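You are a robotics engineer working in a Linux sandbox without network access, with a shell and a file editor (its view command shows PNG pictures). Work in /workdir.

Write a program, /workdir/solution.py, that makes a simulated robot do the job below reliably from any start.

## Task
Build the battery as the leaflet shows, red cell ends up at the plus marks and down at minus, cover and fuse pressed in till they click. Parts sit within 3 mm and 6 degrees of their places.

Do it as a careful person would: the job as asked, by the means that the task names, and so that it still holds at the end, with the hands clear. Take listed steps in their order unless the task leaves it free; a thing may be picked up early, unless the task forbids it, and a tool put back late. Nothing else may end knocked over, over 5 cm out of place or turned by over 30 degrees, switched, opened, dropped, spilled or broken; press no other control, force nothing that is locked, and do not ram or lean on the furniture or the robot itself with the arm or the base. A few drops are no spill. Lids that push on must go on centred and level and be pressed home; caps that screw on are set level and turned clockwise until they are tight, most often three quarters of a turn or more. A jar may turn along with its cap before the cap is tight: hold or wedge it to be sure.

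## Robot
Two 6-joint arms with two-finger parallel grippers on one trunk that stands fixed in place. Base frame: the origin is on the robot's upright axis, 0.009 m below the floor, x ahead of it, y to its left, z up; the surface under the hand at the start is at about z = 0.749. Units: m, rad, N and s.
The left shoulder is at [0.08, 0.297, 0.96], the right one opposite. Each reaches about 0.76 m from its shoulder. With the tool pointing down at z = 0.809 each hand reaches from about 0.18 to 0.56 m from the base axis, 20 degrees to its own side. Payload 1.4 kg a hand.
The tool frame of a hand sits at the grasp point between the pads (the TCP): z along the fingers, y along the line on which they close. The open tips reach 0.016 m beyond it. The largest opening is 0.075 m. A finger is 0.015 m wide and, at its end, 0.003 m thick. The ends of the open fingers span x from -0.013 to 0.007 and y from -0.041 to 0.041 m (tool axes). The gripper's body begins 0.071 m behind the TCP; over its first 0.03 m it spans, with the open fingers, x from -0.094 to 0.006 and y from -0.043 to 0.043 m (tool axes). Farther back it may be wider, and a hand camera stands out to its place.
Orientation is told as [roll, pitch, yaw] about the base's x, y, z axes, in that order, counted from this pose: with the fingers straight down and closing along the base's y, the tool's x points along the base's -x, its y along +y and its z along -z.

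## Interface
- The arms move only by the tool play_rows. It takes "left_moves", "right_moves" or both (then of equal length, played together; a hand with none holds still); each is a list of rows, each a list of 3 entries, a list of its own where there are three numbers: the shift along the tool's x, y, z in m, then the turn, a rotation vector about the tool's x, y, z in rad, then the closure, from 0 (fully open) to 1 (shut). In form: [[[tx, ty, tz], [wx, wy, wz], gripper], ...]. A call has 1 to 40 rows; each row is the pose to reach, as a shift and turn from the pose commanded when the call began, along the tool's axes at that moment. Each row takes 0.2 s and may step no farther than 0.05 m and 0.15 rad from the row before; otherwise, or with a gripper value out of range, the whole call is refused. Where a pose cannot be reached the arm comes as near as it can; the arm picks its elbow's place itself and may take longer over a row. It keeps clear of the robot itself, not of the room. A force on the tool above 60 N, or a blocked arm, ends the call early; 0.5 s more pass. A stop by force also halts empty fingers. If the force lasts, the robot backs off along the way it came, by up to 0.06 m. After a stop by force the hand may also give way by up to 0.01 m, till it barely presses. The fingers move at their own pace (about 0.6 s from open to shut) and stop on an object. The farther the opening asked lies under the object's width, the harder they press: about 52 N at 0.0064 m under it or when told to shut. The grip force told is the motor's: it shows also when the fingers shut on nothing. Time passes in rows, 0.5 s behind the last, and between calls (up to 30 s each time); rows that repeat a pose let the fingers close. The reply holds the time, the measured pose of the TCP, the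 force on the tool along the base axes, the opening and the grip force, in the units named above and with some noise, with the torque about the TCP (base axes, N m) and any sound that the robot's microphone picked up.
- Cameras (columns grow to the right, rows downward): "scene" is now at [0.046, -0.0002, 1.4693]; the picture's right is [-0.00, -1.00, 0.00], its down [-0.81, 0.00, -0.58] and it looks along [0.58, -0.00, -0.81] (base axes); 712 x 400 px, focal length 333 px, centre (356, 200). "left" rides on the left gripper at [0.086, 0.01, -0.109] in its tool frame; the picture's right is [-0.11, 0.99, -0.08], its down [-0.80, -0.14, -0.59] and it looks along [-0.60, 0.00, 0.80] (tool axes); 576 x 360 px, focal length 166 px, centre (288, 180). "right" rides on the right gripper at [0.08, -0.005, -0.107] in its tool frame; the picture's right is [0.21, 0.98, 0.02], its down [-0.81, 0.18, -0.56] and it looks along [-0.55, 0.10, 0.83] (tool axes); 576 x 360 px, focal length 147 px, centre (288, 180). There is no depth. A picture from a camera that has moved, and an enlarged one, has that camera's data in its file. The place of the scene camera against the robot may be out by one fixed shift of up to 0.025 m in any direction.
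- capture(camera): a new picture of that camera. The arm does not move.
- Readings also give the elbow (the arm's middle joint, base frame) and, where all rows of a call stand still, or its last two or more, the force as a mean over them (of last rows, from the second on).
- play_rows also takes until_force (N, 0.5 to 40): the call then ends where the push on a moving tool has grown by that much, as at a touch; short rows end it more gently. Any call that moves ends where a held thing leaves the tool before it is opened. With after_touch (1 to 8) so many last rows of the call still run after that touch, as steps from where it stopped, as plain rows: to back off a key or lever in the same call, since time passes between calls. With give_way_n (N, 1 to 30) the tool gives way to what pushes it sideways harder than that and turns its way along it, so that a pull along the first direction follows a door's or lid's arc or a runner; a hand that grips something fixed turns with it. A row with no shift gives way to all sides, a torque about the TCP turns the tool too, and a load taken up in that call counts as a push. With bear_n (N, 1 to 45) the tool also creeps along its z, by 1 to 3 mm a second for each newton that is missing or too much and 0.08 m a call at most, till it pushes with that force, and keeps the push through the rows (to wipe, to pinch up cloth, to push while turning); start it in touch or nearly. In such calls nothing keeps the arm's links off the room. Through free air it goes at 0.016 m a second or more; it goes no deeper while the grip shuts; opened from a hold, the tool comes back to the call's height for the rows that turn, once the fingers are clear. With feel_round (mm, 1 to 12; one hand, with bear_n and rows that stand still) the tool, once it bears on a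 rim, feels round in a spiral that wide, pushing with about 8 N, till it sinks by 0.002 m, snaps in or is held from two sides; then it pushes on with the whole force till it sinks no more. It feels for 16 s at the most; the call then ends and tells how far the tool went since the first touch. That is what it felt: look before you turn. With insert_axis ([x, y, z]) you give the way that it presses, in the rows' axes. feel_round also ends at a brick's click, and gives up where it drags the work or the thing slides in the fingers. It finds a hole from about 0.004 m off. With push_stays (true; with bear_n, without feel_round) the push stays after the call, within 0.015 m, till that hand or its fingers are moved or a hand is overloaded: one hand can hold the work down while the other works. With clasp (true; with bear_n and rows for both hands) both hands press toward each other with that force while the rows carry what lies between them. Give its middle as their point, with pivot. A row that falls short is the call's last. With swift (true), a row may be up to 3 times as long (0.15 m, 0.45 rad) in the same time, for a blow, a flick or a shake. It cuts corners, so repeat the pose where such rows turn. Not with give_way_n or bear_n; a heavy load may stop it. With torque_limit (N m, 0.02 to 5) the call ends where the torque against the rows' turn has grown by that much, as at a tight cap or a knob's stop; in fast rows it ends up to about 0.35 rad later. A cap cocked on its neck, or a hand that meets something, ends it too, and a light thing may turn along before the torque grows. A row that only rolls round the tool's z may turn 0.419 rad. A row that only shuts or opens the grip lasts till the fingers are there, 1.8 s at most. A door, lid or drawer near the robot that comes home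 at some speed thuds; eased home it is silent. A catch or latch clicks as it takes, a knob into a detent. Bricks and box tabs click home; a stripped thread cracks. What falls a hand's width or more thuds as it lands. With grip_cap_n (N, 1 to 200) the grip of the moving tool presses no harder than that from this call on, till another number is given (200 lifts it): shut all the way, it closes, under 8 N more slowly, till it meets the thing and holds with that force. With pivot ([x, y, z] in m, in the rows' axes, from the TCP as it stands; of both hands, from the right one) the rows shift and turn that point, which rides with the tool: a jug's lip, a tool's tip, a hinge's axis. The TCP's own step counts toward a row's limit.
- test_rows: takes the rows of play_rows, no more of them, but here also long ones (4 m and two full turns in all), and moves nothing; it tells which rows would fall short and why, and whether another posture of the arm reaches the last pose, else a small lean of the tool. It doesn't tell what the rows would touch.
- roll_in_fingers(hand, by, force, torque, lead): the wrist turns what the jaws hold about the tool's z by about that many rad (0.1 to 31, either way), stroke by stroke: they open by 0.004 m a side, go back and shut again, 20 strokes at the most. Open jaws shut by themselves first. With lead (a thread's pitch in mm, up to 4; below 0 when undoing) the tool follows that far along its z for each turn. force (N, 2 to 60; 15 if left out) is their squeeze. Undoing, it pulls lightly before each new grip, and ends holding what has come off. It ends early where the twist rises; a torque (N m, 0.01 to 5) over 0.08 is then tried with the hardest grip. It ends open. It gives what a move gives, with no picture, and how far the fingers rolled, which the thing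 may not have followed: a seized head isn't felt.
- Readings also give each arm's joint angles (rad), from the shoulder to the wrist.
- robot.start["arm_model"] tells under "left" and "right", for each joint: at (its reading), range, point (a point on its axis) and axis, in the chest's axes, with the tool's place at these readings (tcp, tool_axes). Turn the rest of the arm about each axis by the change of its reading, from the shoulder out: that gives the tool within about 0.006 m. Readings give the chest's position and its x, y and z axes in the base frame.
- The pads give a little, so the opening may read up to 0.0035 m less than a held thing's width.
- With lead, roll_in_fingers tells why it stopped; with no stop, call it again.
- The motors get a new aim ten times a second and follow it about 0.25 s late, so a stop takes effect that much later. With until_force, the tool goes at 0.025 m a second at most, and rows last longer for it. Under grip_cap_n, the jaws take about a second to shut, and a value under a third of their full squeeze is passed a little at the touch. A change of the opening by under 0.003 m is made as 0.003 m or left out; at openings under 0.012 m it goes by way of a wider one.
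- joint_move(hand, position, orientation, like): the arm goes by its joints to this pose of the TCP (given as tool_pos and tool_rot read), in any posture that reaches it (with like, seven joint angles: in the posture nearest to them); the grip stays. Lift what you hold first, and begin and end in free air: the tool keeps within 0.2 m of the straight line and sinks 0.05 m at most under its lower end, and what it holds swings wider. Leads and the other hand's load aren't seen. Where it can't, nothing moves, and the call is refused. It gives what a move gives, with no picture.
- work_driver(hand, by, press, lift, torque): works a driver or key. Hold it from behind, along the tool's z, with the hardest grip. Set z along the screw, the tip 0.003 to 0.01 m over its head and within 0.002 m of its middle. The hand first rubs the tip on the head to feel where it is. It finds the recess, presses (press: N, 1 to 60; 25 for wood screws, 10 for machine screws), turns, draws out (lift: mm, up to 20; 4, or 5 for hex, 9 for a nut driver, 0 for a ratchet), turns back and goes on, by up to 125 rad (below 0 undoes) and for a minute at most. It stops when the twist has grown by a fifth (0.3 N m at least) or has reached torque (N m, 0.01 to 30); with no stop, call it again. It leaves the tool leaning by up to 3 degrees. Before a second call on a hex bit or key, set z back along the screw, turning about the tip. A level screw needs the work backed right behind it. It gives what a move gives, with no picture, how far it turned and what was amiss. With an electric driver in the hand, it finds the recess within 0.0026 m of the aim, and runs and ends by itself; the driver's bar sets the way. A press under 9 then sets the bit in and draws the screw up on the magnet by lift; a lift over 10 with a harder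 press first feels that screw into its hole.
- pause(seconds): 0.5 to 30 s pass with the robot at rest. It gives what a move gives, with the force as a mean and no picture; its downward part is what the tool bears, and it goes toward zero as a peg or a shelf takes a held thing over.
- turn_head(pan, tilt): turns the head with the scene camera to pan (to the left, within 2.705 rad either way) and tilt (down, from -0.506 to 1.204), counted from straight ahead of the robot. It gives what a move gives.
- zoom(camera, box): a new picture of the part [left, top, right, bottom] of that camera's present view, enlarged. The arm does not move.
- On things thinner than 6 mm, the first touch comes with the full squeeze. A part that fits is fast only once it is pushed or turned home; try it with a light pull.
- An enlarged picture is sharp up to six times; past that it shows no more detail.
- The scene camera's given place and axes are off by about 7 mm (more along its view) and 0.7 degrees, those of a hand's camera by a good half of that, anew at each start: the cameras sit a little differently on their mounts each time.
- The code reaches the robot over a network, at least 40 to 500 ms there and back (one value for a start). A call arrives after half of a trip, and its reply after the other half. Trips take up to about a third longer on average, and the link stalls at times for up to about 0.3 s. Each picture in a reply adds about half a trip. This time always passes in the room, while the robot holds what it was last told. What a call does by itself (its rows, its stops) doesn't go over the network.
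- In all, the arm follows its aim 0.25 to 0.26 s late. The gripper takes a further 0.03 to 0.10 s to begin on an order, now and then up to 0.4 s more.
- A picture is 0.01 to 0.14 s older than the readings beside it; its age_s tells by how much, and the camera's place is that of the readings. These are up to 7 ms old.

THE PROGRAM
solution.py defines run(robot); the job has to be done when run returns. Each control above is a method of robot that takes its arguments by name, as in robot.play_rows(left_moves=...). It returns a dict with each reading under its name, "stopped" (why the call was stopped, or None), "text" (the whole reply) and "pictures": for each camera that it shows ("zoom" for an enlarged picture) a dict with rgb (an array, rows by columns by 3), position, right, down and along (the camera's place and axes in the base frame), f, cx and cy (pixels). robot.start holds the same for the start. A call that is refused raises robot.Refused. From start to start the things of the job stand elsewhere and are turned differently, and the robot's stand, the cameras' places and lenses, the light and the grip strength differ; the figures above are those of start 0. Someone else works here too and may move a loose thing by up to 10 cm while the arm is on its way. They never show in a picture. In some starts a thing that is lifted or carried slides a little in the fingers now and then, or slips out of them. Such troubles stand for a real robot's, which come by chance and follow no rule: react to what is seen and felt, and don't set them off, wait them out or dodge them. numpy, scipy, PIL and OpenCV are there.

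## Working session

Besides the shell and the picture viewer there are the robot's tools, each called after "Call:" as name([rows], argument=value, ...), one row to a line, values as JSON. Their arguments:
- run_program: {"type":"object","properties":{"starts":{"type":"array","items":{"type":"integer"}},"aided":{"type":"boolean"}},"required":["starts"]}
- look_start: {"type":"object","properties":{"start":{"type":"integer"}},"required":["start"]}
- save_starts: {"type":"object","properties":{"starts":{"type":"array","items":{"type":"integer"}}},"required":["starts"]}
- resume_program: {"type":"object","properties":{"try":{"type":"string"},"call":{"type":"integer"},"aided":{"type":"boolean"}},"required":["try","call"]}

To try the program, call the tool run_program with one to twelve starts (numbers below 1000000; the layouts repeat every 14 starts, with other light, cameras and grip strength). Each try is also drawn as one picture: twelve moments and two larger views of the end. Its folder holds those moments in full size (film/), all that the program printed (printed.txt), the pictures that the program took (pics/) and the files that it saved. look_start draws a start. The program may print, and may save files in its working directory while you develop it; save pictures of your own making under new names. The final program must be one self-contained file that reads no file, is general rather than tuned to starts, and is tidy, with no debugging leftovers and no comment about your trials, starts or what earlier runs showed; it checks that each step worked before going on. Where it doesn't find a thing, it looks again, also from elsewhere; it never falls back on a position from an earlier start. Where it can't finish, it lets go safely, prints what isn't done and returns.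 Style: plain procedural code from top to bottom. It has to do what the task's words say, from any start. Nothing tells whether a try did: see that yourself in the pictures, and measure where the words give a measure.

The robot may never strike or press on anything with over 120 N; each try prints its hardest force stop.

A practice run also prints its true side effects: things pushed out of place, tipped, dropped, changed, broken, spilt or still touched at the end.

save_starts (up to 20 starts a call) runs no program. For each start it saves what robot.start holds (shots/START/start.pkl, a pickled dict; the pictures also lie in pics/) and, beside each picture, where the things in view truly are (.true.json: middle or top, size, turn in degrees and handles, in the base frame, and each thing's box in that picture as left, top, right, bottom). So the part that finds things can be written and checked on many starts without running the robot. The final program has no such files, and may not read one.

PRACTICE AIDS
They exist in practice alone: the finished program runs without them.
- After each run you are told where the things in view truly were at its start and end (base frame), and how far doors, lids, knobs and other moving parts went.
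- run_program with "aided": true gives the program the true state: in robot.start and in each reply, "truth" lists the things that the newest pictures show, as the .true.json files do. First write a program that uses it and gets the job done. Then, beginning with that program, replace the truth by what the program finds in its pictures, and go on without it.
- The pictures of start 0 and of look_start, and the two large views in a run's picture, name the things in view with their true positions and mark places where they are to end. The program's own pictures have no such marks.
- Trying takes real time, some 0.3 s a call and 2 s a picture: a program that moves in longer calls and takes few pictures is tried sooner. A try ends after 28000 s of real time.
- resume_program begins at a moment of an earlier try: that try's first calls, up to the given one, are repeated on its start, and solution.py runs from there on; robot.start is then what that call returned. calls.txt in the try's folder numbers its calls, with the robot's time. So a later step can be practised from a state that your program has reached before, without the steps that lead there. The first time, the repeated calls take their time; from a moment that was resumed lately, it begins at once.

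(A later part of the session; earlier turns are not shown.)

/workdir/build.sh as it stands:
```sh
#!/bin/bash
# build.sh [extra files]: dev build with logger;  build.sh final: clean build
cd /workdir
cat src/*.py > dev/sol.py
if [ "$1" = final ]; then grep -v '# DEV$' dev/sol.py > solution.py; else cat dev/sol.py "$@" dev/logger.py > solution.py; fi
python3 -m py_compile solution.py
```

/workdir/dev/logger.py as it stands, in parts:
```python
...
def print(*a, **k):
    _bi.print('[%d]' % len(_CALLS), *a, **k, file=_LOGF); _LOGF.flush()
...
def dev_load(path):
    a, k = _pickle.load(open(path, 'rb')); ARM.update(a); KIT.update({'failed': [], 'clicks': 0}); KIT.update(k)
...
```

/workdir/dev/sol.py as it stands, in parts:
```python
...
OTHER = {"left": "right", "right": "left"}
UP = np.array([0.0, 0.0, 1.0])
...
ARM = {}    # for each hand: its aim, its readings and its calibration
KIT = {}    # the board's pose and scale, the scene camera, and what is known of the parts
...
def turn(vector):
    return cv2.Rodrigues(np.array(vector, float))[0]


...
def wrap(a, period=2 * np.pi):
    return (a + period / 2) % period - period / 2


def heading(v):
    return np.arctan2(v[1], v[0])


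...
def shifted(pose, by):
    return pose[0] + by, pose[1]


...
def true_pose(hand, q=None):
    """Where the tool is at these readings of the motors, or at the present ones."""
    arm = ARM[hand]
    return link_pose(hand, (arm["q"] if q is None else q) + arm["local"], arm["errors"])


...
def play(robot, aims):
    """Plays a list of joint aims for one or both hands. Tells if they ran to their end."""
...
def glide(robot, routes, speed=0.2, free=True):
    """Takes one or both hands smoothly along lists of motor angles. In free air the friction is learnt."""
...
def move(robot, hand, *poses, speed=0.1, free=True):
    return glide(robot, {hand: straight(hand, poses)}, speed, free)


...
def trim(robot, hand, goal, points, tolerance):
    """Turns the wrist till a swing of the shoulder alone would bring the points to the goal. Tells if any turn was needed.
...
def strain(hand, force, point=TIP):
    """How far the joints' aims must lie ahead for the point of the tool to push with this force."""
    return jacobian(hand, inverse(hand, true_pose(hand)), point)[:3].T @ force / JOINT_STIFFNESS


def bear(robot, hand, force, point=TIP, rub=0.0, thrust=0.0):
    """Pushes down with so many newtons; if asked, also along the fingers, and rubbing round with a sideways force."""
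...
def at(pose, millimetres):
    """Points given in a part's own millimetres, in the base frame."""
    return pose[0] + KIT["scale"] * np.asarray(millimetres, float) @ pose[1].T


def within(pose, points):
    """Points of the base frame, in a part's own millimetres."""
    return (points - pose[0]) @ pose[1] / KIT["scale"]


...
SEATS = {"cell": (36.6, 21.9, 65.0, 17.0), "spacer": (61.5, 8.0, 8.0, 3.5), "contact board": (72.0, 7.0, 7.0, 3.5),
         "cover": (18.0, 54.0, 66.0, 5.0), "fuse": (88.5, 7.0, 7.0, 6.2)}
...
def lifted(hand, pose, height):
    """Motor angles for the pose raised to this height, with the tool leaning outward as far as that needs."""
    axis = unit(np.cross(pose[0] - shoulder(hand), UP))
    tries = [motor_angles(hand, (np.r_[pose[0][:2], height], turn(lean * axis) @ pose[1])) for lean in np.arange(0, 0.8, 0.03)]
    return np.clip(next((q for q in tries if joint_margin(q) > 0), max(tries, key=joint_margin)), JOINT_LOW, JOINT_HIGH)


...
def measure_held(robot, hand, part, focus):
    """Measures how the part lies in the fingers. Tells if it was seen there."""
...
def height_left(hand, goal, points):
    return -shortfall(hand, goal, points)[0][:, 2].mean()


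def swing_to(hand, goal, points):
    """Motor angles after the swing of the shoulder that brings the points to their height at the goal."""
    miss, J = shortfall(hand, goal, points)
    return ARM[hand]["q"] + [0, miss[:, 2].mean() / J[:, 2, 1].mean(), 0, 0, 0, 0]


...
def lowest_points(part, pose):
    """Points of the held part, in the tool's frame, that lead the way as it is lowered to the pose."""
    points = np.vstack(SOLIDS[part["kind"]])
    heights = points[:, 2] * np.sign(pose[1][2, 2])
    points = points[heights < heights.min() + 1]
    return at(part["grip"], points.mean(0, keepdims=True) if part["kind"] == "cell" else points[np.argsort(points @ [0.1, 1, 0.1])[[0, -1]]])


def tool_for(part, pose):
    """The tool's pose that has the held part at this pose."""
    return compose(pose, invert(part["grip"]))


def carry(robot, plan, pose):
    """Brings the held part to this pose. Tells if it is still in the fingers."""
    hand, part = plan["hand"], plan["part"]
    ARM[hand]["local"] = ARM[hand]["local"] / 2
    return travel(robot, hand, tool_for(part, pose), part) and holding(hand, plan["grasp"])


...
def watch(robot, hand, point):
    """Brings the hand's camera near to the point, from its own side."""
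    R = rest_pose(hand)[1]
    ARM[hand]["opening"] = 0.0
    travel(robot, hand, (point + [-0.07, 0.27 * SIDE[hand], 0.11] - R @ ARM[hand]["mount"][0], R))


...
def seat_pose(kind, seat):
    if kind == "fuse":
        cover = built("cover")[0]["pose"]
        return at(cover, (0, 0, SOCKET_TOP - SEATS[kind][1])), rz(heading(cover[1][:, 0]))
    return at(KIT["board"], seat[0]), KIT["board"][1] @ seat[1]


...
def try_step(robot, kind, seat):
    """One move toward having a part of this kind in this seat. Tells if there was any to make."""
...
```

```bash
cd /workdir && cat src/3_vision.py src/6_find.py
```

```text
# ---------------------------------------------------------------- cameras and edges

def camera_pose(picture):
    axes = np.c_[picture["right"], picture["down"], picture["along"]]
    return np.array(picture["position"], float), Rotation.from_matrix(axes).as_matrix()


def nudged(pose, x):
    """The pose shifted by x[:3] and turned about itself by x[3:6]."""
    return pose[0] + x[:3], turn(x[3:6]) @ pose[1]


def hand_camera(hand, pose):
    return compose(pose, nudged(ARM[hand]["mount"], ARM[hand]["errors"][9:]))


def project(view, points):
    d = (np.asarray(points, float) - view["pose"][0]) @ view["pose"][1]
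    return view["centre"] + view["f"] * d[..., :2] / np.maximum(d[..., 2:], 1e-4)


def on_level(view, pixels, z):
    """Where the rays of these pixels meet the height z."""
    flat = (np.asarray(pixels, float) - view["centre"]) / view["f"]
    rays = np.concatenate([flat, np.ones_like(flat[..., :1])], -1) @ view["pose"][1].T
    return view["pose"][0] + rays * (z - view["pose"][0][2]) / np.minimum(rays[..., 2:], -1e-3)


def as_view(picture, camera):
    """A picture with the best known pose of its camera."""
    view = {"camera": camera, "f": picture["f"], "centre": np.array([picture["cx"], picture["cy"]]),
            "image": cv2.GaussianBlur(picture["rgb"].astype(np.float32), (0, 0), 0.8)}
    if camera == "scene":
        view["pose"] = KIT["camera"]
    else:
        view["q"] = ARM[camera]["q"] = inverse(camera, compose(camera_pose(picture), invert(ARM[camera]["mount"])))
        view["pose"] = hand_camera(camera, true_pose(camera))
    return view


def whole_view(camera, pose=None):
    if camera == "scene":
        return {"pose": KIT["camera"], "f": KIT["f"], "centre": np.array([356.0, 200.0])}
    return {"pose": hand_camera(camera, pose or true_pose(camera)), "f": ARM[camera]["f"], "centre": np.array([288.0, 180.0])}


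def look(robot, camera, points):
    """An enlarged picture that holds the given points."""
    view = whole_view(camera)
    size = 2 * view["centre"]
    pixels = project(view, points)
    half = size / 2 * min(1.0, max(1 / 6, *(np.ptp(pixels, axis=0) / size)))
    middle = np.clip((pixels.min(0) + pixels.max(0)) / 2, half, size - half)
    box = [int(round(c)) for c in (*(middle - half), *(middle + half))]
    return as_view(robot.zoom(camera=camera, box=box)["pictures"]["zoom"], camera)


def look_at(robot, camera, point, detail=2.2):
    """A picture around the point, with about so many pixels to the millimetre."""
    view = whole_view(camera)
    span = view["pose"][1][:, :2] @ view["centre"] / (1000 * detail)
    return look(robot, camera, [point - span, point + span])


def sample(image, pixels):
    at = (pixels - 0.5).astype(np.float32)
    return cv2.remap(image, at[..., 0], at[..., 1], cv2.INTER_LINEAR, borderMode=cv2.BORDER_REPLICATE)


def in_picture(view, pixels, border=2):
    return np.all((pixels > border) & (pixels < np.array(view["image"].shape[1::-1]) - border), axis=-1)


# An outline has a row for each of its points: place, direction (the inside is on its left), and how the
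# colour changes from inside to outside (zeros where any change will do).

def circle(x, y, z, radius, n=16, change=(0, 0, 0)):
    a = (np.arange(n) + 0.5) * 2 * np.pi / n
    return np.c_[x + radius * np.cos(a), y + radius * np.sin(a), np.full(n, z), -np.sin(a), np.cos(a), np.zeros(n),
                 np.tile(change, (n, 1))]


def line(a, b, step=4.0, change=(0, 0, 0)):
    a, b = np.array(a, float), np.array(b, float)
    n = max(2, int(norm(b - a) / step))
    return np.c_[a + np.outer((np.arange(n) + 0.5) / n, b - a), np.tile(np.r_[unit(b - a), change], (n, 1))]


def rectangle(x, y, z, dx, dy, step=4.0, change=(0, 0, 0)):
    c = [(x + dx, y - dy, z), (x + dx, y + dy, z), (x - dx, y + dy, z), (x - dx, y - dy, z)]
    return np.vstack([line(c[i], c[(i + 1) % 4], step, change) for i in range(4)])


def at(pose, millimetres):
    """Points given in a part's own millimetres, in the base frame."""
    return pose[0] + KIT["scale"] * np.asarray(millimetres, float) @ pose[1].T


def within(pose, points):
    """Points of the base frame, in a part's own millimetres."""
    return (points - pose[0]) @ pose[1] / KIT["scale"]


def corners(low, high):
    return np.array(list(itertools.product(*zip(low, high))), float)


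def placed(outline, pose):
    return np.c_[at(pose, outline[:, :3]), outline[:, 3:6] @ pose[1].T, outline[:, 6:]]


def traced(view, outline):
    """The outline in the picture: its pixels, and the directions along it and outward across it."""
    pixels = project(view, outline[:, :3])
    along = project(view, outline[:, :3] + 1e-4 * outline[:, 3:6]) - pixels
    along /= np.linalg.norm(along, axis=1, keepdims=True) + 1e-12
    return pixels, along, np.c_[-along[:, 1], along[:, 0]]


def contrast(view, outline, pixels, across):
    """How plainly, from 0 to 1, the outline's edges show at these pixels."""
    slope = sample(view["image"], pixels + across) - sample(view["image"], pixels - across)
    return np.clip(np.where(outline[:, 6:].any(1), (slope * outline[:, 6:]).sum(-1), np.abs(slope).mean(-1)) / 20, 0, 1)


def best_shift(view, outline, reach):
    """The shift in the picture, within reach, that lays the whole outline best on edges."""
    if len(outline) < 12:
        return np.zeros(2)
    pixels, _, across = traced(view, outline)
    shifts = np.array(list(itertools.product(np.linspace(-reach, reach, 2 * int(reach / 1.35) + 1), repeat=2)))
    scores = contrast(view, outline, pixels + shifts[:, None], 1.5 * across).sum(1)
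    return shifts[np.argmax((scores + 3) * (1 - 0.15 * (shifts ** 2).sum(1) / reach ** 2))]


def find_edges(view, outline, seen, reach):
    """Searches across the outline. Gives the edge pixels, their normals and how well each was seen."""
    pixels, along, across = traced(view, outline)
    if reach > 8:
        pixels, reach = pixels + best_shift(view, outline[seen & in_picture(view, pixels)], reach), 5
    offsets = np.arange(-reach - 1.5, reach + 1.6, 0.5)
    grid = pixels[:, None] + offsets[None, :, None] * across[:, None]
    profile = sum(sample(view["image"], grid + k * along[:, None]) for k in (-1.2, 0, 1.2)) / 3
    slope, offsets, change = profile[:, 2:] - profile[:, :-2], offsets[1:-1], outline[:, 6:9]
    slope = np.where(change.any(1)[:, None], np.einsum("nok,nk->no", slope, change), np.linalg.norm(slope, axis=2) / 1.7)
    peaks = (slope[:, 1:-1] >= slope[:, :-2]) & (slope[:, 1:-1] > slope[:, 2:])
    score = np.sqrt(np.maximum(slope[:, 1:-1] * peaks - 1.0, 0)) * np.exp(-0.5 * (offsets[1:-1] / (0.8 * reach)) ** 2)
    k, i = score.argmax(1) + 1, np.arange(len(outline))
    a, b, c = slope[i, k - 1], slope[i, k], slope[i, k + 1]
    found = offsets[k] + 0.25 * np.clip((a - c) / np.minimum(a - 2 * b + c, -1e-6), -1, 1)
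    weight = np.clip((b - 1.5) / 5.0, 0, 1) * (score.max(1) > 0) * in_picture(view, pixels)
    return pixels + found[:, None] * across, across, weight


def fit_edges(model, spread, reaches=(6, 4, 3, 2), start=None):
    """Finds the x, expected within spread of zero, at which model(x) lies on the pictures' edges.

    model(x) lists (view, outline, which of its points can be seen). Gives x, its covariance, which
    points are in sight and which lie on an edge.
    """
    spread = np.array(spread, float)
    x = np.zeros(len(spread)) if start is None else np.array(start, float)
    for reach in reaches:
        parts = model(x)
        edges = [find_edges(*part, reach) for part in parts]
        shown = np.concatenate([seen & in_picture(view, project(view, outline[:, :3])) for view, outline, seen in parts])
        weight = np.concatenate([e[2] for e in edges]) * shown

        def misses(y):
            return np.concatenate([((project(view, outline[:, :3]) - e[0]) * e[1]).sum(1)
                                   for (view, outline, _), e in zip(model(y), edges)])

        miss = misses(x)
        J = np.stack([(misses(x + d) - miss) / 1e-3 for d in np.diag(spread * 1e-3)], 1)
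        step = np.zeros(len(x))
        for width in (1.2, 0.8, 0.5, 0.4, 0.4):
            w = weight / (1 + ((miss + J @ step) / (width * reach)) ** 2) ** 2
            H = J.T @ (J * w[:, None]) + np.eye(len(x))
            step = -np.linalg.solve(H, J.T @ (w * miss) + x / spread)
        x = x + step * spread
    hits = (np.abs(miss + J @ step) < 0.5 * reach) & (weight > 0.2)
    KIT["last_fit"] = (model(x), shown, hits)  # DEV
    return x, np.linalg.inv(H) * np.outer(spread, spread), shown, hits


# ---------------------------------------------------------------- finding and measuring the parts

FLAT, ON_SIDE, ON_END, UPSIDE_DOWN = np.eye(3), ry(np.pi / 2), rx(np.pi / 2), ry(np.pi)
FACES = {"cell": [FLAT, UPSIDE_DOWN, ON_SIDE], "spacer": [FLAT], "contact board": [FLAT],
         "cover": [FLAT, ON_SIDE, ON_END], "fuse": [ON_SIDE, UPSIDE_DOWN, FLAT, ON_END]}
ON_RAILS = ("spacer", "contact board")
SEARCH = {"cell": (4, 2.0, 26), "spacer": (14, 2.0, 32), "contact board": (20, 2.2, 42), "cover": (18, 3.0, 48),
          "fuse": (4, 1.0, 7)}    # the size of the patch of colour, and the step and span of the search around it
SEARCH_ORDER = [("spacer", 2), ("contact board", 2), ("cell", 8), ("cover", 8), ("spacer", 10), ("contact board", 10),
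                ("fuse", 12)]    # with the number of places to try
LYING = (0.003, 0.003, 0.0003, 0.01, 0.01, 0.08)    # how far a part may be from where it is thought to be
PROPPED = (0.004, 0.004, 0.003, 0.06, 0.06, 0.08)
STANDING_PROUD = (0.0007, 0.0007, 0.006, 0.02, 0.02, 0.015)
ASKEW = (0.004, 0.004, 0.004, 0.15, 0.15, 0.15)
IN_FINGERS = (0.003, 0.0006, 0.003, 0.015, 0.08, 0.015)
HEAD_SWAY = np.array([0.0005] * 3 + [0.001] * 3)
JOINT_SWAY = np.array([0.003, 0.003, 0.004, 0.006, 0.006, 0.006])


def screens(view, parts):
    return fixtures(sunk=1.5) + solids_of(parts) + [solid for hand in ARM for solid in arm_solids(hand, view["camera"])]


def visible_outline(view, part):
    outline = part_outline(part, within(part["pose"], view["pose"][0]))
    return outline, ~hidden(view["pose"][0], at(part["pose"], outline[:, :3]), screens(view, others(part) + [part]))


def visible_marks(view, part=None):
    """The outlines by which a camera is set right: the board's landmarks, and the spacer or cover once it is on."""
    eye = view["pose"][0]
    outline = np.vstack([placed(landmarks(view), KIT["board"])]
                        + [placed(part_outline(top, within(top["pose"], eye)), top["pose"]) for top in built("cover") or built("spacer")])
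    return outline, ~hidden(eye, outline[:, :3], screens(view, others(part) + [part] * bool(part)))


def fit_part(views, part, spread, reaches=(6, 4, 3, 2), slack=False, holder=None):
    """Fits the part's pose to the pictures; pose and spread are in the base frame, or in that of the hand that holds it.

    With slack, the cameras are set right as well. Gives the pose, the corrections of the arms' joints, and the
    numbers of the part's outline points that were met and missed. The holder's own camera doesn't judge the distance.
    """
    pieces = []
    for k, view in enumerate(views):
        pieces += [(k, True, *visible_outline(view, part))] + ([(k, False, *visible_marks(view, part))] if slack else [])
    grip = holder and compose(invert(true_pose(holder)), part["pose"])

    def model(x):
        pose, moved, farther = nudged(part["pose"], x), list(views), np.zeros((len(views), 3))
        for k, y in enumerate(x[7:].reshape(-1, 6)):
            camera = views[k]["camera"]
            if camera == "scene":
                moved[k] = dict(views[k], pose=nudged(views[k]["pose"], y))
                continue
            tool = true_pose(camera, views[k]["q"] + y)
            moved[k] = dict(views[k], pose=hand_camera(camera, tool))
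            if camera == holder:
                pose = compose(tool, compose((x[:3], turn(x[3:6])), grip))
                farther[k] = x[6] * unit(middle_of(part) - views[k]["pose"][0])
        return [(moved[k], placed(outline, shifted(pose, farther[k])) if own else outline, seen) for k, own, outline, seen in pieces]

    sways = [HEAD_SWAY if view["camera"] == "scene" else JOINT_SWAY for view in views if slack]
    x, _, shown, hits = fit_edges(model, np.concatenate([spread, [0.01], *sways]), reaches)
    own = np.concatenate([np.full(len(outline), own) for _, own, outline, _ in pieces])
    pose = compose((x[:3], turn(x[3:6])), grip) if holder else nudged(part["pose"], x)
    corrections = {view["camera"]: y for view, y in zip(views, x[7:].reshape(-1, 6)) if view["camera"] in ARM}
    return pose, corrections, (hits & own).sum(), (shown & own & ~hits).sum()


def likeness(colours, kind):
    """How much these colours are like that of this kind of part."""
    r, g, b = np.moveaxis(colours + 12, -1, 0)
    if kind == "cell":
        return np.minimum((g - r) / (g + r), 0.5) * (b - r > 0.4 * (g - r)) * (b - r < 1.45 * (g - r))
    if kind == "cover":
        return -np.log(np.clip(colours.max(-1), 40, 150))
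    if kind == "contact board":
        return np.maximum((g - np.maximum(r, b)) / (g + b), -0.03)
    return (r - g) / (r + g) if kind == "spacer" else (b - g) / (b + g + 60)


def usual_likeness(view, solid, kind, percentile=60):
    """The likeness of the colour that prevails where the solid is seen."""
    colours = view["image"][covered(view, [solid], 0)]
    return np.percentile(likeness(colours[::1 + len(colours) // 2000], kind), percentile) if len(colours) else 0.0


def covered(view, solids, margin):
    """The pixels that these solids take up."""
    mask = np.zeros(view["image"].shape[:2], np.uint8)
    for solid in solids:
        cv2.fillConvexPoly(mask, cv2.convexHull(np.clip(project(view, solid), -9999, 9999).astype(np.int32)), 1)
    return cv2.dilate(mask, np.ones((2 * margin + 1,) * 2, np.uint8)) > 0


def likely_places(views, kind, size, height):
    """A grid at this height (mm) over board and table: its points, and how each stands out in the kind's colour."""
    u, v = np.meshgrid(np.arange(-300, 420, 2.0), np.arange(-540, 600, 2.0))
    points = at(KIT["board"], np.stack([u, v, 0 * u], -1))
    points[..., 2] = floor_height(points) + height * KIT["scale"]
    in_reach = np.any([np.linalg.norm(points - shoulder(hand), axis=-1) < 0.68 for hand in SIDE], 0) & (points[..., 0] > 0.15)
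    odds = np.where((np.abs(u) < 155) & (np.abs(v) < 315), 1.0, 0.6 * in_reach)
    values = []
    for view in views:
        blur = size * KIT["scale"] * view["f"] / norm(view["pose"][0] - KIT["board"][0])
        image = likeness(view["image"], kind)
        if kind == "fuse":
            image = np.maximum(image - float(usual_likeness(views[0], at(KIT["board"], BOARD), kind)), 0)
        else:
            image[covered(view, fixtures()[:2] * (kind != "cell") + solids_of(others(None)), 3)] = np.median(image)
        image = cv2.GaussianBlur(image, (0, 0), blur)
        window = np.ones((2 * int(4 * blur) + 1,) * 2, np.uint8)
        background = cv2.morphologyEx(image, cv2.MORPH_OPEN, window)
        image -= 3 * cv2.dilate(background, window) if kind == "fuse" else background
        pixels = project(view, points)
        values.append(sample(image, pixels) * in_picture(view, pixels, 3 * blur))
    return points.reshape(-1, 3), (odds * np.max(values, 0)).ravel()


def try_poses(view, part, places, face, step):
    """The part in its likeliest poses with its middle at one of the places, on this face and turned any way."""
    middle = SOLIDS[part["kind"]][0].mean(0)
    eye, found = view["pose"][0], []
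    turns = np.radians(np.arange(0, 360 if abs(face[2, 2]) < 0.5 else 5 if part["kind"] == "cell" else 180, 5))
    for R in [rz(angle) @ face for angle in turns]:
        pose = at((places.mean(0), R), -middle), R
        outline = placed(part_outline(dict(part, pose=pose), within(pose, eye)), pose)
        outline = outline[~hidden(eye, outline[:, :3], solids_of([dict(part, pose=pose)]))][::2]
        across = np.cross(outline[:, 3:6], unit(eye - pose[0]))
        across *= 0.7 * step * KIT["scale"] / (np.linalg.norm(across, axis=1, keepdims=True) + 1e-9)
        across = project(view, outline[:, :3] + across) - project(view, outline[:, :3])
        pixels = project(view, outline[:, :3] + (places - places.mean(0))[:, None])
        scores = (contrast(view, outline, pixels, across) - 0.3).sum(1)
        found.append((scores.max(), shifted(pose, places[scores.argmax()] - places.mean(0))))
    poses = [pose for _, pose in sorted(found, key=lambda f: -f[0])]
    return [dict(part, pose=pose) for pose in poses[:3] + [pose for pose in poses if pose[1][:, 2] @ poses[0][1][:, 2] < -0.8][:1]]


def spread_of(part):
    return PROPPED if part["kind"] in ON_RAILS or part.get("propped") else LYING


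def laid_flat(part):
    """The pose of the part lying squarely on what is under it."""
    kind, R, middle = part["kind"], part["pose"][1], middle_of(part)
    up = R[:, np.abs(R[2]).argmax()] if kind != "cell" or abs(R[2, 2]) > 0.7 else unit(UP - R[2, 2] * R[:, 2])
    R = turn(np.cross(up * np.sign(up[2]), UP)) @ R
    middle[2] = floor_height(middle, kind == "cell" and abs(R[2, 2]) > 0.7) + resting_height(kind, R) * KIT["scale"]
    return at((middle, R), -SOLIDS[kind][0].mean(0)), R


def has_its_colour(views, part):
    """Tells if the fuse is bluer than the board and all around it, or the cover darker than what is lit beside it."""
    kind, middle = part["kind"], middle_of(part)
    view, square = best_view(views, middle), corners((-1, -1, 0), (1, 1, 0))
    own = usual_likeness(view, solids_of([part])[0], kind)
    part["excess"] = own - usual_likeness(view, middle + 0.09 * square, kind, 20)  # DEV
    if kind == "fuse":
        return own > 0.04 + max(usual_likeness(views[0], at(KIT["board"], BOARD), kind), usual_likeness(view, middle + 0.025 * square, kind))
    return kind != "cover" or own > 0.15 + usual_likeness(view, middle + 0.09 * square, kind, 20)


def checked(views, part, sides=()):
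    """The part with its pose refined from above and also scored from the side, or None if it is not there."""
    spread = spread_of(part)
    if spread is LYING:
        part["pose"] = laid_flat(part)
    pose, _, met, missed = fit_part([best_view(views, part["pose"][0])], part, spread, (5, 4, 3, 3))
    part["pose"] = pose
    if met < max(20, (4 if part["kind"] in ON_RAILS else 1.7) * missed) or not has_its_colour(views, part):
        return None
    if any(norm(middle_of(part) - middle_of(other)) < 0.012 for other in others(part) if other["kind"] == part["kind"]):
        return None
    sides = sorted((view for view in sides if in_picture(view, project(view, middle_of(part)))), key=lambda view: norm(view["pose"][0] - pose[0]))
    more = fit_part(sides[:1], part, spread, (9, 4, 3, 3))[2:] if sides and part["kind"] != "cell" else (0, 0)
    part.update(met=met + more[0], missed=missed + more[1])
    return part


def resting_height(kind, R):
    """How high (mm) the middle of the part's main body is when it lies turned so."""
    heights = [(solid @ R.T)[:, 2] for solid in SOLIDS[kind]]
    return heights[0].mean() - np.concatenate(heights).min()


def best_view(views, point):
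    return min(views, key=lambda view: np.abs(project(view, point) / view["image"].shape[1::-1] - 0.5).max())


def find_part(views, sides, kind, tries):
    """One more part of this kind than those that are known, or None."""
    size, step, span = SEARCH[kind]
    level = resting_height(kind, FACES[kind][0])
    points, values = likely_places(views, kind, size, level)
    u, v = np.meshgrid(*[np.arange(-span, span, step)] * 2)
    found = []
    for _ in range(tries):
        peak = points[values.argmax()]
        values[np.linalg.norm(points - peak, axis=1) < 1.3 * span * KIT["scale"]] = 0
        view = best_view(views, peak)
        for rank, face in enumerate(FACES[kind]):
            height = resting_height(kind, face) + (6 if kind in ON_RAILS else 0)
            places = on_level(view, project(view, peak), peak[2] + (height - level) * KIT["scale"])
            places = places + np.c_[u.ravel(), v.ravel(), 0 * u.ravel()] * KIT["scale"]
            places[:, 2] = floor_height(places, kind == "cell" and face is not ON_SIDE) + height * KIT["scale"]
            found += [checked(views, part, sides) for part in try_poses(view, {"kind": kind, "doubt": 15 * rank * (kind == "fuse")}, places, face, step)]
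            best = max(filter(None, found), key=lambda part: part["met"] - 2 * part["missed"] - part["doubt"], default=None)
            sure = best is not None and best["met"] > (2.5 if kind == "cell" else 4) * best["missed"]
            if sure and kind == "cell" and face is UPSIDE_DOWN:
                break
        if sure:
            break
    return best


def forget(part):
    for name in ("loose", "built"):
        KIT[name] = [other for other in KIT[name] if other is not part]


def missing(kind):
    return sum(part["kind"] == kind for part in others(None)) < (len(POCKETS) if kind == "cell" else 1)


def align_board(view):
    """Follows a small shift of the board in a picture from the head. Tells if its landmarks were met."""
    outline = landmarks(view)
    seen = visible_marks(view)[1][:len(outline)]
    x, _, shown, hits = fit_edges(lambda x: [(view, placed(outline, slid(KIT["board"], x)), seen)], (0.003, 0.003, 0.01), (10, 4, 3, 2))
    put_board(slid(KIT["board"], x))
    return hits.sum() > 0.55 * shown.sum()


def correct_arm(view, correction):
    hand = view["camera"]
    ARM[hand]["local"] = ARM[hand]["local"] + correction
    view["pose"] = hand_camera(hand, true_pose(hand, view["q"]))


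def align_hand(view, parts=()):
    """Sets a hand's camera right by what it sees of the board and of these parts, if that is enough."""
    pieces = [visible_marks(view)]
    for part in parts:
        outline, seen = visible_outline(view, part)
        pieces.append((placed(outline, part["pose"]), seen))
    hand, (outline, seen), fits = view["camera"], map(np.concatenate, zip(*pieces)), []
    if (seen & in_picture(view, project(view, outline[:, :3]))).sum() < 50:
        return
    for reach in (0.03, 0.1):
        x, _, shown, hits = fit_edges(lambda x: [(dict(view, pose=hand_camera(hand, true_pose(hand, view["q"] + x))), outline, seen)],
                                      2 * JOINT_SWAY, (np.clip(reach * view["f"], 9, 60), 7, 4, 3, 2))
        fits.append((hits.sum() * (1 - reach), x))
        if hits.sum() > 0.8 * shown.sum():
            break
    correct_arm(view, max(fits, key=lambda fit: fit[0])[1])


def survey(robot, wide):
    """Pictures from the head of the board and its surroundings, or, if wide, of all the table within reach."""
    tiles = [(0, 0), (0, 215), (0, -215)] + wide * [(u, v) for u in (0, 250) for v in range(-430, 431, 215) if u or abs(v) > 215]
    views = [look(robot, "scene", at(KIT["board"], corners((u - 240, v - 150, 0), (u + 190, v + 150, 0)))) for u, v in tiles]
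    return views if align_board(views[0]) else None


def side_views(robot):
    """Pictures of the board from the resting hands."""
    views = [look(robot, hand, at(KIT["board"], [(u, side * v, z) for u in (-120, 140) for v in (0, 270) for z in (0, 70)]))
             for hand, side in SIDE.items()]
    for view in views:
        align_hand(view)
    return views


def seek_missing(views, sides, searches=SEARCH_ORDER):
    for kind, tries in searches:
        while missing(kind):
            part = find_part(views, sides, kind, tries)
            if part is None:
                break
            KIT["loose"].append(part)
            print("found", kind, within(KIT["board"], middle_of(part)).round(), part["pose"][1][:, 2].round(2), part["met"], part["missed"], round(part["excess"], 2))  # DEV


def take_stock(robot, wide=False):
    """Brings the list of loose parts up to date: the known ones are checked, the missing ones sought."""
    views = survey(robot, wide) or (find_board(robot) and survey(robot, wide))
    if not views:
        return False
    for part in list(KIT["loose"]):
        if checked(views, part) is None:
            print("lost", part["kind"], within(KIT["board"], middle_of(part)).round())  # DEV
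            forget(part)
    if any(map(missing, SOLIDS)):
        seek_missing(views, side_views(robot) + KIT.pop("near_views", []))
    return True
```

```bash
cd /workdir && cat dev/resume.py; for r in 031 032 033; do echo == $r; grep -v "glide\|trim" runs/${r}*/log.txt | sed 's/  */ /g' | cut -c1-170 | grep -i "PLAN\|enter\|wedg\|SEATED\|press\|let go\|stopped\|slid" | tail -42; done
```

```text
def wedge_in(robot, plan, goal, points):
    hand, part, seat = plan["hand"], plan["part"], plan["to"]
    arm = ARM[hand]
    KIT["n"] = KIT.get("n", 0) + 1
    seq = [[(0,0,-3),(2,0,-6),(2,2,-6),(2,4,-6),(4,4,-9),(2,4,-12),(0,0,0)], [(1,2,-3),(2,3,-6),(2,3,-9),(0,0,0)]][KIT["n"] - 1]
    for f in seq:
        aim = arm["q"] - arm["sag"] + strain(hand, np.array(f, float), points.mean(0))
        play(robot, {hand: list(np.linspace(arm["aim"], aim, 5)[1:]) + [aim] * 2})
        keep = {h: ARM[h]["local"] for h in ARM}
        seen = measure_held(robot, hand, part, seat[0] + 0.007 * UP)
        print("wedged", f, seen, within(seat_pose("fuse", None), part["pose"][0]).round(1), within((seat[0], KIT["board"][1]), part["pose"][0]).round(1), np.degrees(turn_vector(seat[1].T @ part["pose"][1])).round(1), arm["force"])
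    return KIT["n"] == 2

def run(robot):
    dev_load('/workdir/runs/030_start119/state593.pkl')
    try_step(robot, "fuse", None)
== 031
[404] slid [ 0. 0. -0.] 0.0
[408] slid [-0. 0. -0.] 0.0
[417] slid [-0. 0. -0.] 0.0
[421] slid [-0. 0. -0.] 0.0
[422] entering [0.3 0.5 2. ]
[425] A move was stopped: out of reach
[431] slid [-0. 0. -0.] 0.0
[431] wedged True [-0. -0.8 4.6] [ 1. 0.7 -1.1]
[432] let go True 0.0183
[444] PLAN fuse right 10.5 False 0 12 0.019 [-88. 3. 2.] [ -90. -102. 2.]
[456] slid [ 0.5 0. -0. ] 3.4
[464] PLAN fuse right 6.8 True 0.003 0 0.019 [ -92. -103. 2.] [-0. 1. 91.]
[478] slid [ 0.5 0. -1. ] 0.0
[482] slid [-0. -0. -0.] 0.0
[489] slid [-0. -0. -0.] 0.0
[493] slid [-0. -0. -0.] 0.0
[496] entering [0.2 0.6 1.8]
[499] A move was stopped: out of reach
[505] slid [-0. 0. 0.] 0.0
[505] wedged True [-0.1 -1.4 4.5] [-0.3 -0.2 -0.7]
[506] let go True 0.0183
[518] PLAN fuse left 12.2 False 0 18 0.019 [-32. 8. 90.] [ 69. 174. 2.]
[530] slid [ 1. -0. -1.] 3.4
[538] PLAN fuse left 6.2 True 0.003 0 0.019 [ 68. 173. 2.] [-0. 1. 91.]
[553] slid [-2. 0. 1.] 0.0
[557] slid [ 0. -0. -0.] 0.0
[558] entering [-0.2 -1.6 2.3]
[565] slid [ 0. 0. -0.] 0.0
[565] wedged True [-0. 1.2 1.3] [ 0.7 1.1 -1.1]
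[566] let go True 0.0183
[573] SEATED fuse [-0.6 0.1 3.6] [ 1.7 -10. ]
[583] press 5 [-0.5 -0.2 -1.8] [ 0.8 -0.1 1.8] 0.0099
[584] press 10 [-0.8 -0.2 -1.3] [-0.4 0.4 4.8] 0.0101
[585] press 15 [-0.7 -0.5 -0.4] [-1.5 -1.1 12.3] 0.0099
[586] press 20 [-0.7 -0.8 -0. ] [-0.4 -0.7 17.8] 0.0099
[587] press 25 [-0.7 -3.7 2.1] [-1. 0.5 20.5] 0.0104
[588] press 30 [ 0.4 -3.6 3.1] [ 0.1 0.4 27.1] 0.0104
[589] press 35 [ 2.1 -2.6 10.4] [-0.7 0.4 28.1] 0.0104
[590] press 40 [ 2.1 -2.7 11.9] [-0.2 -1. 35.3] 0.0104
[591] press 45 [ 2.1 -2.7 12.4] [-1.6 -1.4 40.4] 0.0104
[591] pressed 50 1 -1.0
[598] SEATED fuse [-0.1 0.3 -0.5] [ 0.4 -0.6]
== 032
[3] PLAN fuse right 5.6 True 0.003 1 0.019 [-108. -249. 2.] [-0. 2. 91.]
[16] slid [1. 0. 1.] 0.0
[20] slid [-0. 0. 0.] 0.0
[25] slid [0. 0. 0.] 0.0
[26] entering [0.2 0.8 1.3]
[27] wedging [ 0.2 1.6 -5.1] [1.1 0.3 1.7]
[28] wedging [ 0.7 2.9 -3.5] [-0.3 0.4 3.9]
[29] wedging [ 0.4 3.5 -3.1] [-1.5 0.8 6.7]
[30] wedging [-0. 2.2 -4.5] [-0.6 0.6 1.7]
[33] slid [-0.5 0. 0.5] 0.0
[33] wedged True [ 0.1 -0.8 4.2] [ 0.4 -0.5 -1.1]
[37] slid [ 0.5 0. -0.5] 0.0
[41] slid [-0. 0. 0.] 0.0
[46] slid [ 0.5 0. -0. ] -3.4
[47] entering [-0.1 1. 1.5]
[48] wedging [ 0.2 1.5 -5.2] [0.7 0.1 1.7]
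[49] wedging [ 0.1 3.7 -3.7] [1.4 1.5 3.9]
[50] wedging [-0.5 4.4 -3.1] [-1.5 0.8 4.2]
[51] wedging [-0.7 3. -4.5] [0.2 0.9 0.6]
[54] slid [-0. 0. 0.] 0.0
[54] wedged True [-0. -1.3 4.1] [ 0.2 0.2 -1.3]
[58] slid [-0. 0. -0.] 0.0
[62] slid [-0. 0. -0.] 0.0
[70] slid [-0. 0. -0.] 0.0
[74] slid [-0. 0. -0.] 0.0
[77] entering [0.4 0.7 1.4]
[78] wedging [ 0.8 1.1 -5.1] [ 1.2 -0.1 1.5]
[79] wedging [ 1.1 2.5 -3.7] [-0.1 1.3 4.4]
[80] wedging [ 0.5 3.1 -3.3] [-2. 2.1 5.5]
[81] wedging [ 0.1 1.8 -4.5] [-1.5 0.3 0.9]
[84] slid [-0. 0. -0.] 0.0
[84] wedged True [ 0. -1.7 4.2] [-0.2 -0.3 -0.3]
[90] slid [-0. 0. -0.] 0.0
== 033
[52] wedged (4, 4, -9) True [-0.2 1.1 7.4] [-0.2 -0.2 5.2] [-0.4 0.4 -0.4] [ 1.5 -1.3 3.7]
[53] A move was stopped: out of reach
[58] slid [0. 0. 0.] 0.0
[58] wedged (2, 4, -12) True [-0.1 1.5 7.5] [-0.1 0.2 5.3] [-0.7 -0.2 -0.3] [ 1.2 -0.2 1. ]
[62] slid [0. 0. 0.] 0.0
[62] wedged (0, 0, 0) True [-0.3 1.5 7.6] [-0.3 0.2 5.4] [-0.7 0.5 -0.5] [ 0.3 -0.5 -0.9]
[66] slid [ 0. 0. -0.] 0.0
[70] slid [ 0. 0. -0.] 0.0
[76] slid [ 0. 0. -0.] 0.0
[81] slid [ 0. 0. -0.] 0.0
[84] entering [0.3 0.5 1.9]
[88] slid [ 0. 0. -0.] 0.0
[88] wedged (1, 2, -3) True [-0.1 1.5 7.7] [-0.1 0.2 5.5] [-0.7 0.8 0.3] [ 0.5 -0.4 1. ]
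[92] slid [ 0. 0. -0.] 0.0
[92] wedged (2, 3, -6) True [-0.9 2.4 7. ] [-0.9 1.1 4.8] [-0.2 1.1 0.8] [ 1.3 -0.6 1.5]
[96] slid [ 0. 0. -0.] 0.0
[96] wedged (2, 3, -9) True [-0.6 2.5 4.5] [-0.6 1.2 2.3] [-0.5 2.9 0.8] [ 1.3 -0.7 2.3]
[100] slid [ 0. 0. -0.] 0.0
[100] wedged (0, 0, 0) True [-0.6 2.2 4.3] [-0.6 0.9 2.1] [-0.8 3.1 1. ] [ 1.7 -0.5 -1.1]
[101] let go True 0.0183
[108] SEATED fuse [-0.9 -0.1 3.7] [-7.2 -7.4]
[118] press 5 [-1.5 -0.8 -1. ] [ 0.5 -0.1 1.5] 0.0087
[119] press 10 [-1.6 -0.9 -0.8] [-0.4 -0.5 4.8] 0.0087
[120] press 15 [-1.7 -0.8 -0.4] [-0.5 0.4 10.4] 0.0087
[121] press 20 [-1.7 -1.6 0.7] [-0.6 0.7 16.1] 0.0087
[122] press 25 [-1.7 -1.3 1.2] [ 0.3 0.1 23.1] 0.0087
[123] press 30 [ 1. -3. 3.9] [-1.3 -0.3 26. ] 0.009
[124] press 35 [ 6.2 -2.2 9.1] [-1.7 -0.3 31.3] 0.0087
[125] press 40 [ 6.6 -2.7 9.8] [-0.9 0.8 36.8] 0.0087
[126] press 45 [ 6.9 -2.7 10.3] [-2.2 0.3 42.4] 0.0084
[127] press 50 [ 7.6 -2.4 10.6] [-2.7 0.6 45.4] 0.0084
[128] press 55 [ 7.8 -2.3 11. ] [-2. 0.3 50.6] 0.0084
[128] pressed 55 0 -1.0
[135] SEATED fuse [-0.3 0.4 2.2] [ 0.2 -0.9]
[143] press 5 [-0.9 0.3 -0.4] [-0.9 0. 2. ] 0.0087
[144] press 10 [-1.1 0.4 0.1] [-0.6 0.3 5. ] 0.0087
[145] press 15 [-1.4 0.7 0.4] [ 1.6 -0.7 9.8] 0.0087
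[146] press 20 [-1.3 0.6 1.9] [ 1.1 0. 16.8] 0.0087
[147] press 25 [-0.9 0.2 3.2] [ 0.9 0.1 21.2] 0.0087
[148] press 30 [0. 0.7 4.6] [ 0.2 -0.5 26.8] 0.0087
[148] pressed 35 1 -1.0
[155] SEATED fuse [-0.4 0.3 0.5] [1.7 0.1]
```

```bash
cd /workdir && cat > dev/resume.py <<'F'

def insert(robot, plan):
    hand, part, seat1 = plan["hand"], plan["part"], plan["to"]
    arm = ARM[hand]
    s0 = seat_pose("fuse", None)
    _, entry, clear, _ = np.multiply(SEATS[part["kind"]], KIT["scale"])
    focus = seat1[0] + entry * UP
    if not carry(robot, plan, shifted(seat1, (clear + 0.018) * UP)):
        return False
    watch(robot, OTHER[hand], focus)
    def tell(tag):
        seen = measure_held(robot, hand, part, focus)
        print("wedged", tag, seen, within(s0, part["pose"][0]).round(1), np.degrees(np.arcsin(part["pose"][1][:, 2] @ s0[1]))[:2].round(1), np.degrees(wrap(heading(s0[1].T @ part["pose"][1][:, 0]), np.pi)).round(1), arm["force"])
    for lean, y in ((0.3, 3.0), (0.3, 3.8), (0.2, 2.8), (0.45, 3.2), (0.45, 1.5), (-0.3, -3.0), (0.1, 0.5), (0, 0), (0.3, 3.0)):
        seat = at(s0, (0, y, 2.2)), turn((lean - 0.3) * s0[1][:, 0]) @ seat1[1]
        measure_held(robot, hand, part, focus)
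        goal, points = tool_for(part, seat), lowest_points(part, seat)
        rises = np.linspace(max(height_left(hand, goal, points), entry + 0.012), entry + 0.006, 6)
        glide(robot, {hand: [lifted(hand, goal, goal[0][2] + z) for z in rises]}, 0.05)
        for _ in range(3):
            measure_held(robot, hand, part, focus)
            goal, points = tool_for(part, seat), lowest_points(part, seat)
            if not trim(robot, hand, shifted(goal, entry * UP), points, 0.0005):
                break
        glide(robot, {hand: [swing_to(hand, shifted(goal, (entry - 0.003) * UP), points)]}, 0.02, False)
        tell(("TRIAL", lean, y))
        for f in (3, 6, 9):
            aim = arm["q"] - arm["sag"] + strain(hand, -f * seat[1][:, 2] + f * 0.15 * s0[1][:, 0], points.mean(0))
            play(robot, {hand: list(np.linspace(arm["aim"], aim, 5)[1:]) + [aim] * 2})
            tell(f)
            if within(s0, part["pose"][0])[2] < 4.3:
                break
        bear(robot, hand, 0)
        KIT["n"] = KIT.get("n", 0) + 1
        if KIT["n"] == 9:
            return True
        rise = 0.014 + max(entry - height_left(hand, goal, points), 0)
        move(robot, hand, shifted(true_pose(hand), rise * seat[1][:, 2]), speed=0.04, free=False)

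def run(robot):
    dev_load('/workdir/runs/030_start119/state593.pkl')
    print(seat_pose("fuse", None))
    try_step(robot, "fuse", None)
F
./build.sh dev/resume.py
```

```text
(no output)
```

Call:
resume_program(try="030_start119", call=593)

```text
start 119: the program ran to its end; ended at 1356 s after 384 calls; force stops 0; side effects: pack board was pushed out of place; picture: runs/034_start119/film.png
truly, at the start (base frame, m): battery cell middle [0.416, 0.003, 0.788], turned 130.0 degrees; battery cell middle [0.429, 0.034, 0.788], turned -40.0 degrees; battery cell middle [0.394, 0.086, 0.788], turned -22.0 degrees; battery cell middle [0.391, 0.237, 0.776], turned -126.0 degrees; battery cell middle [0.461, 0.032, 0.788], turned -7.0 degrees; battery cell middle [0.436, 0.077, 0.788], turned -127.0 degrees; battery cell middle [0.468, 0.113, 0.788], turned 148.0 degrees; battery cell middle [0.487, 0.002, 0.788], turned -38.0 degrees; battery cell middle [0.506, 0.06, 0.788], turned -137.0 degrees; battery cell middle [0.503, 0.112, 0.788], turned -141.0 degrees; cell spacer middle [0.5, -0.279, 0.768], turned -179.0 degrees; contact board middle [0.61, -0.294, 0.766], turned 102.0 degrees; battery cover middle [0.586, 0.107, 0.782], turned -68.0 degrees; blade fuse middle [0.444, -0.224, 0.757], turned 100.0 degrees; battery base middle [0.537, -0.093, 0.768], turned -87.0 degrees; battery kit board middle [0.537, -0.098, 0.767], turned -87.0 degrees
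truly, at the end (base frame, m): battery cover middle [0.377, -0.108, 0.813], turned 93.0 degrees; blade fuse middle [0.377, -0.107, 0.856], turned 92.0 degrees; blue t-shirt middle [0.482, 0.397, 0.774], its own corners (two of the hem, then the upper outer ends) [[0.405, 0.386, 0.744], [0.476, 0.4, 0.744], [0.538, 0.299, 0.743], [0.424, 0.47, 0.743]], the middle of its top edge [0.568, 0.378, 0.747], 20% lying open; folded blue t-shirt middle [0.528, -0.567, 0.794], turned -87.0 degrees; folded blue t-shirt middle [0.529, -0.566, 0.773], turned -86.0 degrees; folded blue t-shirt middle [0.533, -0.574, 0.752], turned -88.0 degrees; battery base middle [0.377, -0.103, 0.768], turned -87.0 degrees; battery kit board middle [0.378, -0.107, 0.767], turned -87.0 degrees
real s 944 cpu 49
```

```bash
cd /workdir; grep -v "glide\|trim" runs/034*/log.txt | sed 's/  */ /g' | cut -c1-170 | grep -i "PLAN\|enter\|wedg\|SEATED\|press\|let go\|stopped\|array"
```

```text
[0] (array([ 0.3779, -0.1079, 0.8464]), array([[ 0.9982, -0.0604, 0. ],
[3] PLAN fuse right 5.6 True 0.003 1 0.019 [-108. -249. 2.] [-0. 2. 91.]
[37] wedged ('TRIAL', 0.3, 3.0) True [-0.4 3.1 7.8] [ 0.4 -16.6] -0.3 [-2.4 -0.4 1.4]
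[41] wedged 3 True [-0.8 2.9 7.1] [ 0.6 -16.9] -0.0 [ 0.3 0.1 -0.2]
[45] wedged 6 True [-0.8 3. 6.9] [ 0.8 -17. ] 0.2 [2. 0. 2.3]
[49] wedged 9 True [-0.6 3.2 5.2] [ 1.8 -17. ] 0.5 [ 3.1 -0.7 2.8]
[77] wedged ('TRIAL', 0.3, 3.8) True [-0.8 3.6 6.9] [ 1.6 -17.5] 0.7 [-0.9 0.2 1.1]
[81] wedged 3 True [-0.7 3.6 6.9] [ 1.5 -17.6] 0.7 [0.7 0.7 0.7]
[85] wedged 6 True [-0.8 3.6 6.9] [ 1.7 -17.6] 0.6 [0.9 0.2 0.8]
[89] wedged 9 True [-0.6 3.6 5.2] [ 3.2 -17.3] 1.3 [ 1.6 -0.5 4.2]
[106] wedged ('TRIAL', 0.2, 2.8) True [-0.7 2.4 6.2] [ 1.3 -11.7] 0.6 [-0.4 -0.8 1.2]
[110] wedged 3 True [-0.7 2.4 6.1] [ 1.6 -11.8] 0.9 [0.5 0.1 1.5]
[114] wedged 6 True [-0.6 2.3 6.1] [ 1.7 -11.5] 1.1 [1.1 0.2 2.4]
[118] wedged 9 True [-0.2 1.6 4.1] [ 2.2 -11.1] 1.2 [ 2.1 -0.4 4.1]
[142] wedged ('TRIAL', 0.45, 3.2) True [-0.7 2.9 8.3] [ -5.1 -25.5] -3.3 [-0.6 -0.2 2.2]
[146] wedged 3 True [-0.6 2.9 8.2] [ -4.9 -25.2] -3.0 [ 0.6 -0.8 0.6]
[150] wedged 6 True [-0.6 3.2 8.1] [ -5.1 -25.1] -3.2 [2. 0.1 2.1]
[154] wedged 9 True [-0.9 5.1 5.5] [ -1. -25.7] -2.2 [ 2.1 -1.2 4.5]
[184] wedged ('TRIAL', 0.45, 1.5) True [-0.6 1.7 7.4] [ 1.4 -25.2] 0.7 [ 0.1 -1. 1. ]
[188] wedged 3 True [-1. 1.8 7.3] [ 3. -25.3] 0.9 [1. 0.4 0.5]
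[192] wedged 6 True [-1.1 1.8 7.1] [ 3.1 -25.7] 0.4 [ 1.6 -0.2 0.6]
[196] wedged 9 True [-0.7 2. 5.4] [ 2.2 -25.3] -0.6 [ 2.3 -1.3 2.3]
[226] wedged ('TRIAL', -0.3, -3.0) True [-0.4 -2.9 7.2] [ 2.2 17.2] -0.0 [-0.2 -0.8 1.2]
[230] wedged 3 True [-1.3 -3.8 6.8] [ 3.4 17.7] -0.3 [ 0.3 -0.2 0.8]
[234] wedged 6 True [-1. -6.2 5.8] [ 3.3 18. ] -0.3 [3.3 0.6 1.6]
[238] wedged 9 True [-0.6 -6.3 5.8] [ 2.2 18. ] 0.2 [1.9 2.5 3.3]
[265] wedged ('TRIAL', 0.1, 0.5) True [-0.1 0.2 7.9] [ 2.3 -5.1] 1.9 [-1.3 0.1 1.6]
[269] wedged 3 True [-0.1 0.2 7.8] [ 2.5 -5.2] 2.2 [0. 0. 1.6]
[273] wedged 6 True [-0.2 0.2 7.6] [ 2.9 -5. ] 2.6 [0.3 0. 1.8]
[277] wedged 9 True [-0.2 0.2 7.2] [ 2.6 -4.9] 2.1 [1.6 0.1 4.4]
[304] wedged ('TRIAL', 0, 0) True [-0.2 1. 7.9] [ 1.4 -0.1] -0.4 [ 0.4 -0.4 1. ]
[308] wedged 3 True [-0.2 1. 7.9] [ 1.5 -0.2] -0.2 [-0.3 -0.8 0.4]
[312] wedged 6 True [-0.2 0.9 7.8] [ 1.4 -0.1] -0.2 [1.8 1.1 2.1]
[316] wedged 9 True [-0.3 0.7 7.2] [1.9 0.2] 0.1 [1.8 0.4 3.7]
[343] wedged ('TRIAL', 0.3, 3.0) True [-0.2 2.4 5.6] [ 0.9 -16.3] -1.2 [-1.1 -0.1 -0.1]
[347] wedged 3 True [-0.2 2.4 5.5] [ 0.6 -16.3] -1.3 [-0.3 0.4 0. ]
[351] wedged 6 True [-0.3 2. 3.9] [ 1.7 -16.3] -1.4 [ 1.5 -0.1 1. ]
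[353] let go True 0.0183
[360] SEATED fuse [-0.3 1.7 3.8] [ -0.7 -18. ]
[368] press 5 [-0.8 -2.2 -2.7] [0.9 1. 4.1] 0.0087
[369] press 10 [-1. -2.3 -2.3] [-0.5 -0.2 5. ] 0.0087
[370] press 15 [-1.5 -2.3 -1.5] [-1.2 0.2 10.7] 0.0087
[371] press 20 [-1.6 -2.2 -1.1] [-0.6 1. 17.5] 0.0087
[372] press 25 [-1.7 -2.4 -0.4] [-1. -0.4 21.3] 0.0087
[373] press 30 [-1.1 -4.4 1.5] [-0.7 -1.3 27.5] 0.009
[374] press 35 [ 0.5 -3.6 6.5] [-1.9 -0.4 30.7] 0.009
[375] press 40 [ 0.9 -3.6 9.8] [-1. 0.2 35.1] 0.0084
[376] press 45 [ 0.9 -3.6 10.3] [ 0.7 1.1 40.1] 0.0084
[377] press 50 [ 0.7 -3.2 10.6] [-0.7 1. 44.6] 0.0084
[377] pressed 55 1 -1.0
[384] SEATED fuse [-0.4 0.3 0.4] [1.7 0.1]
```

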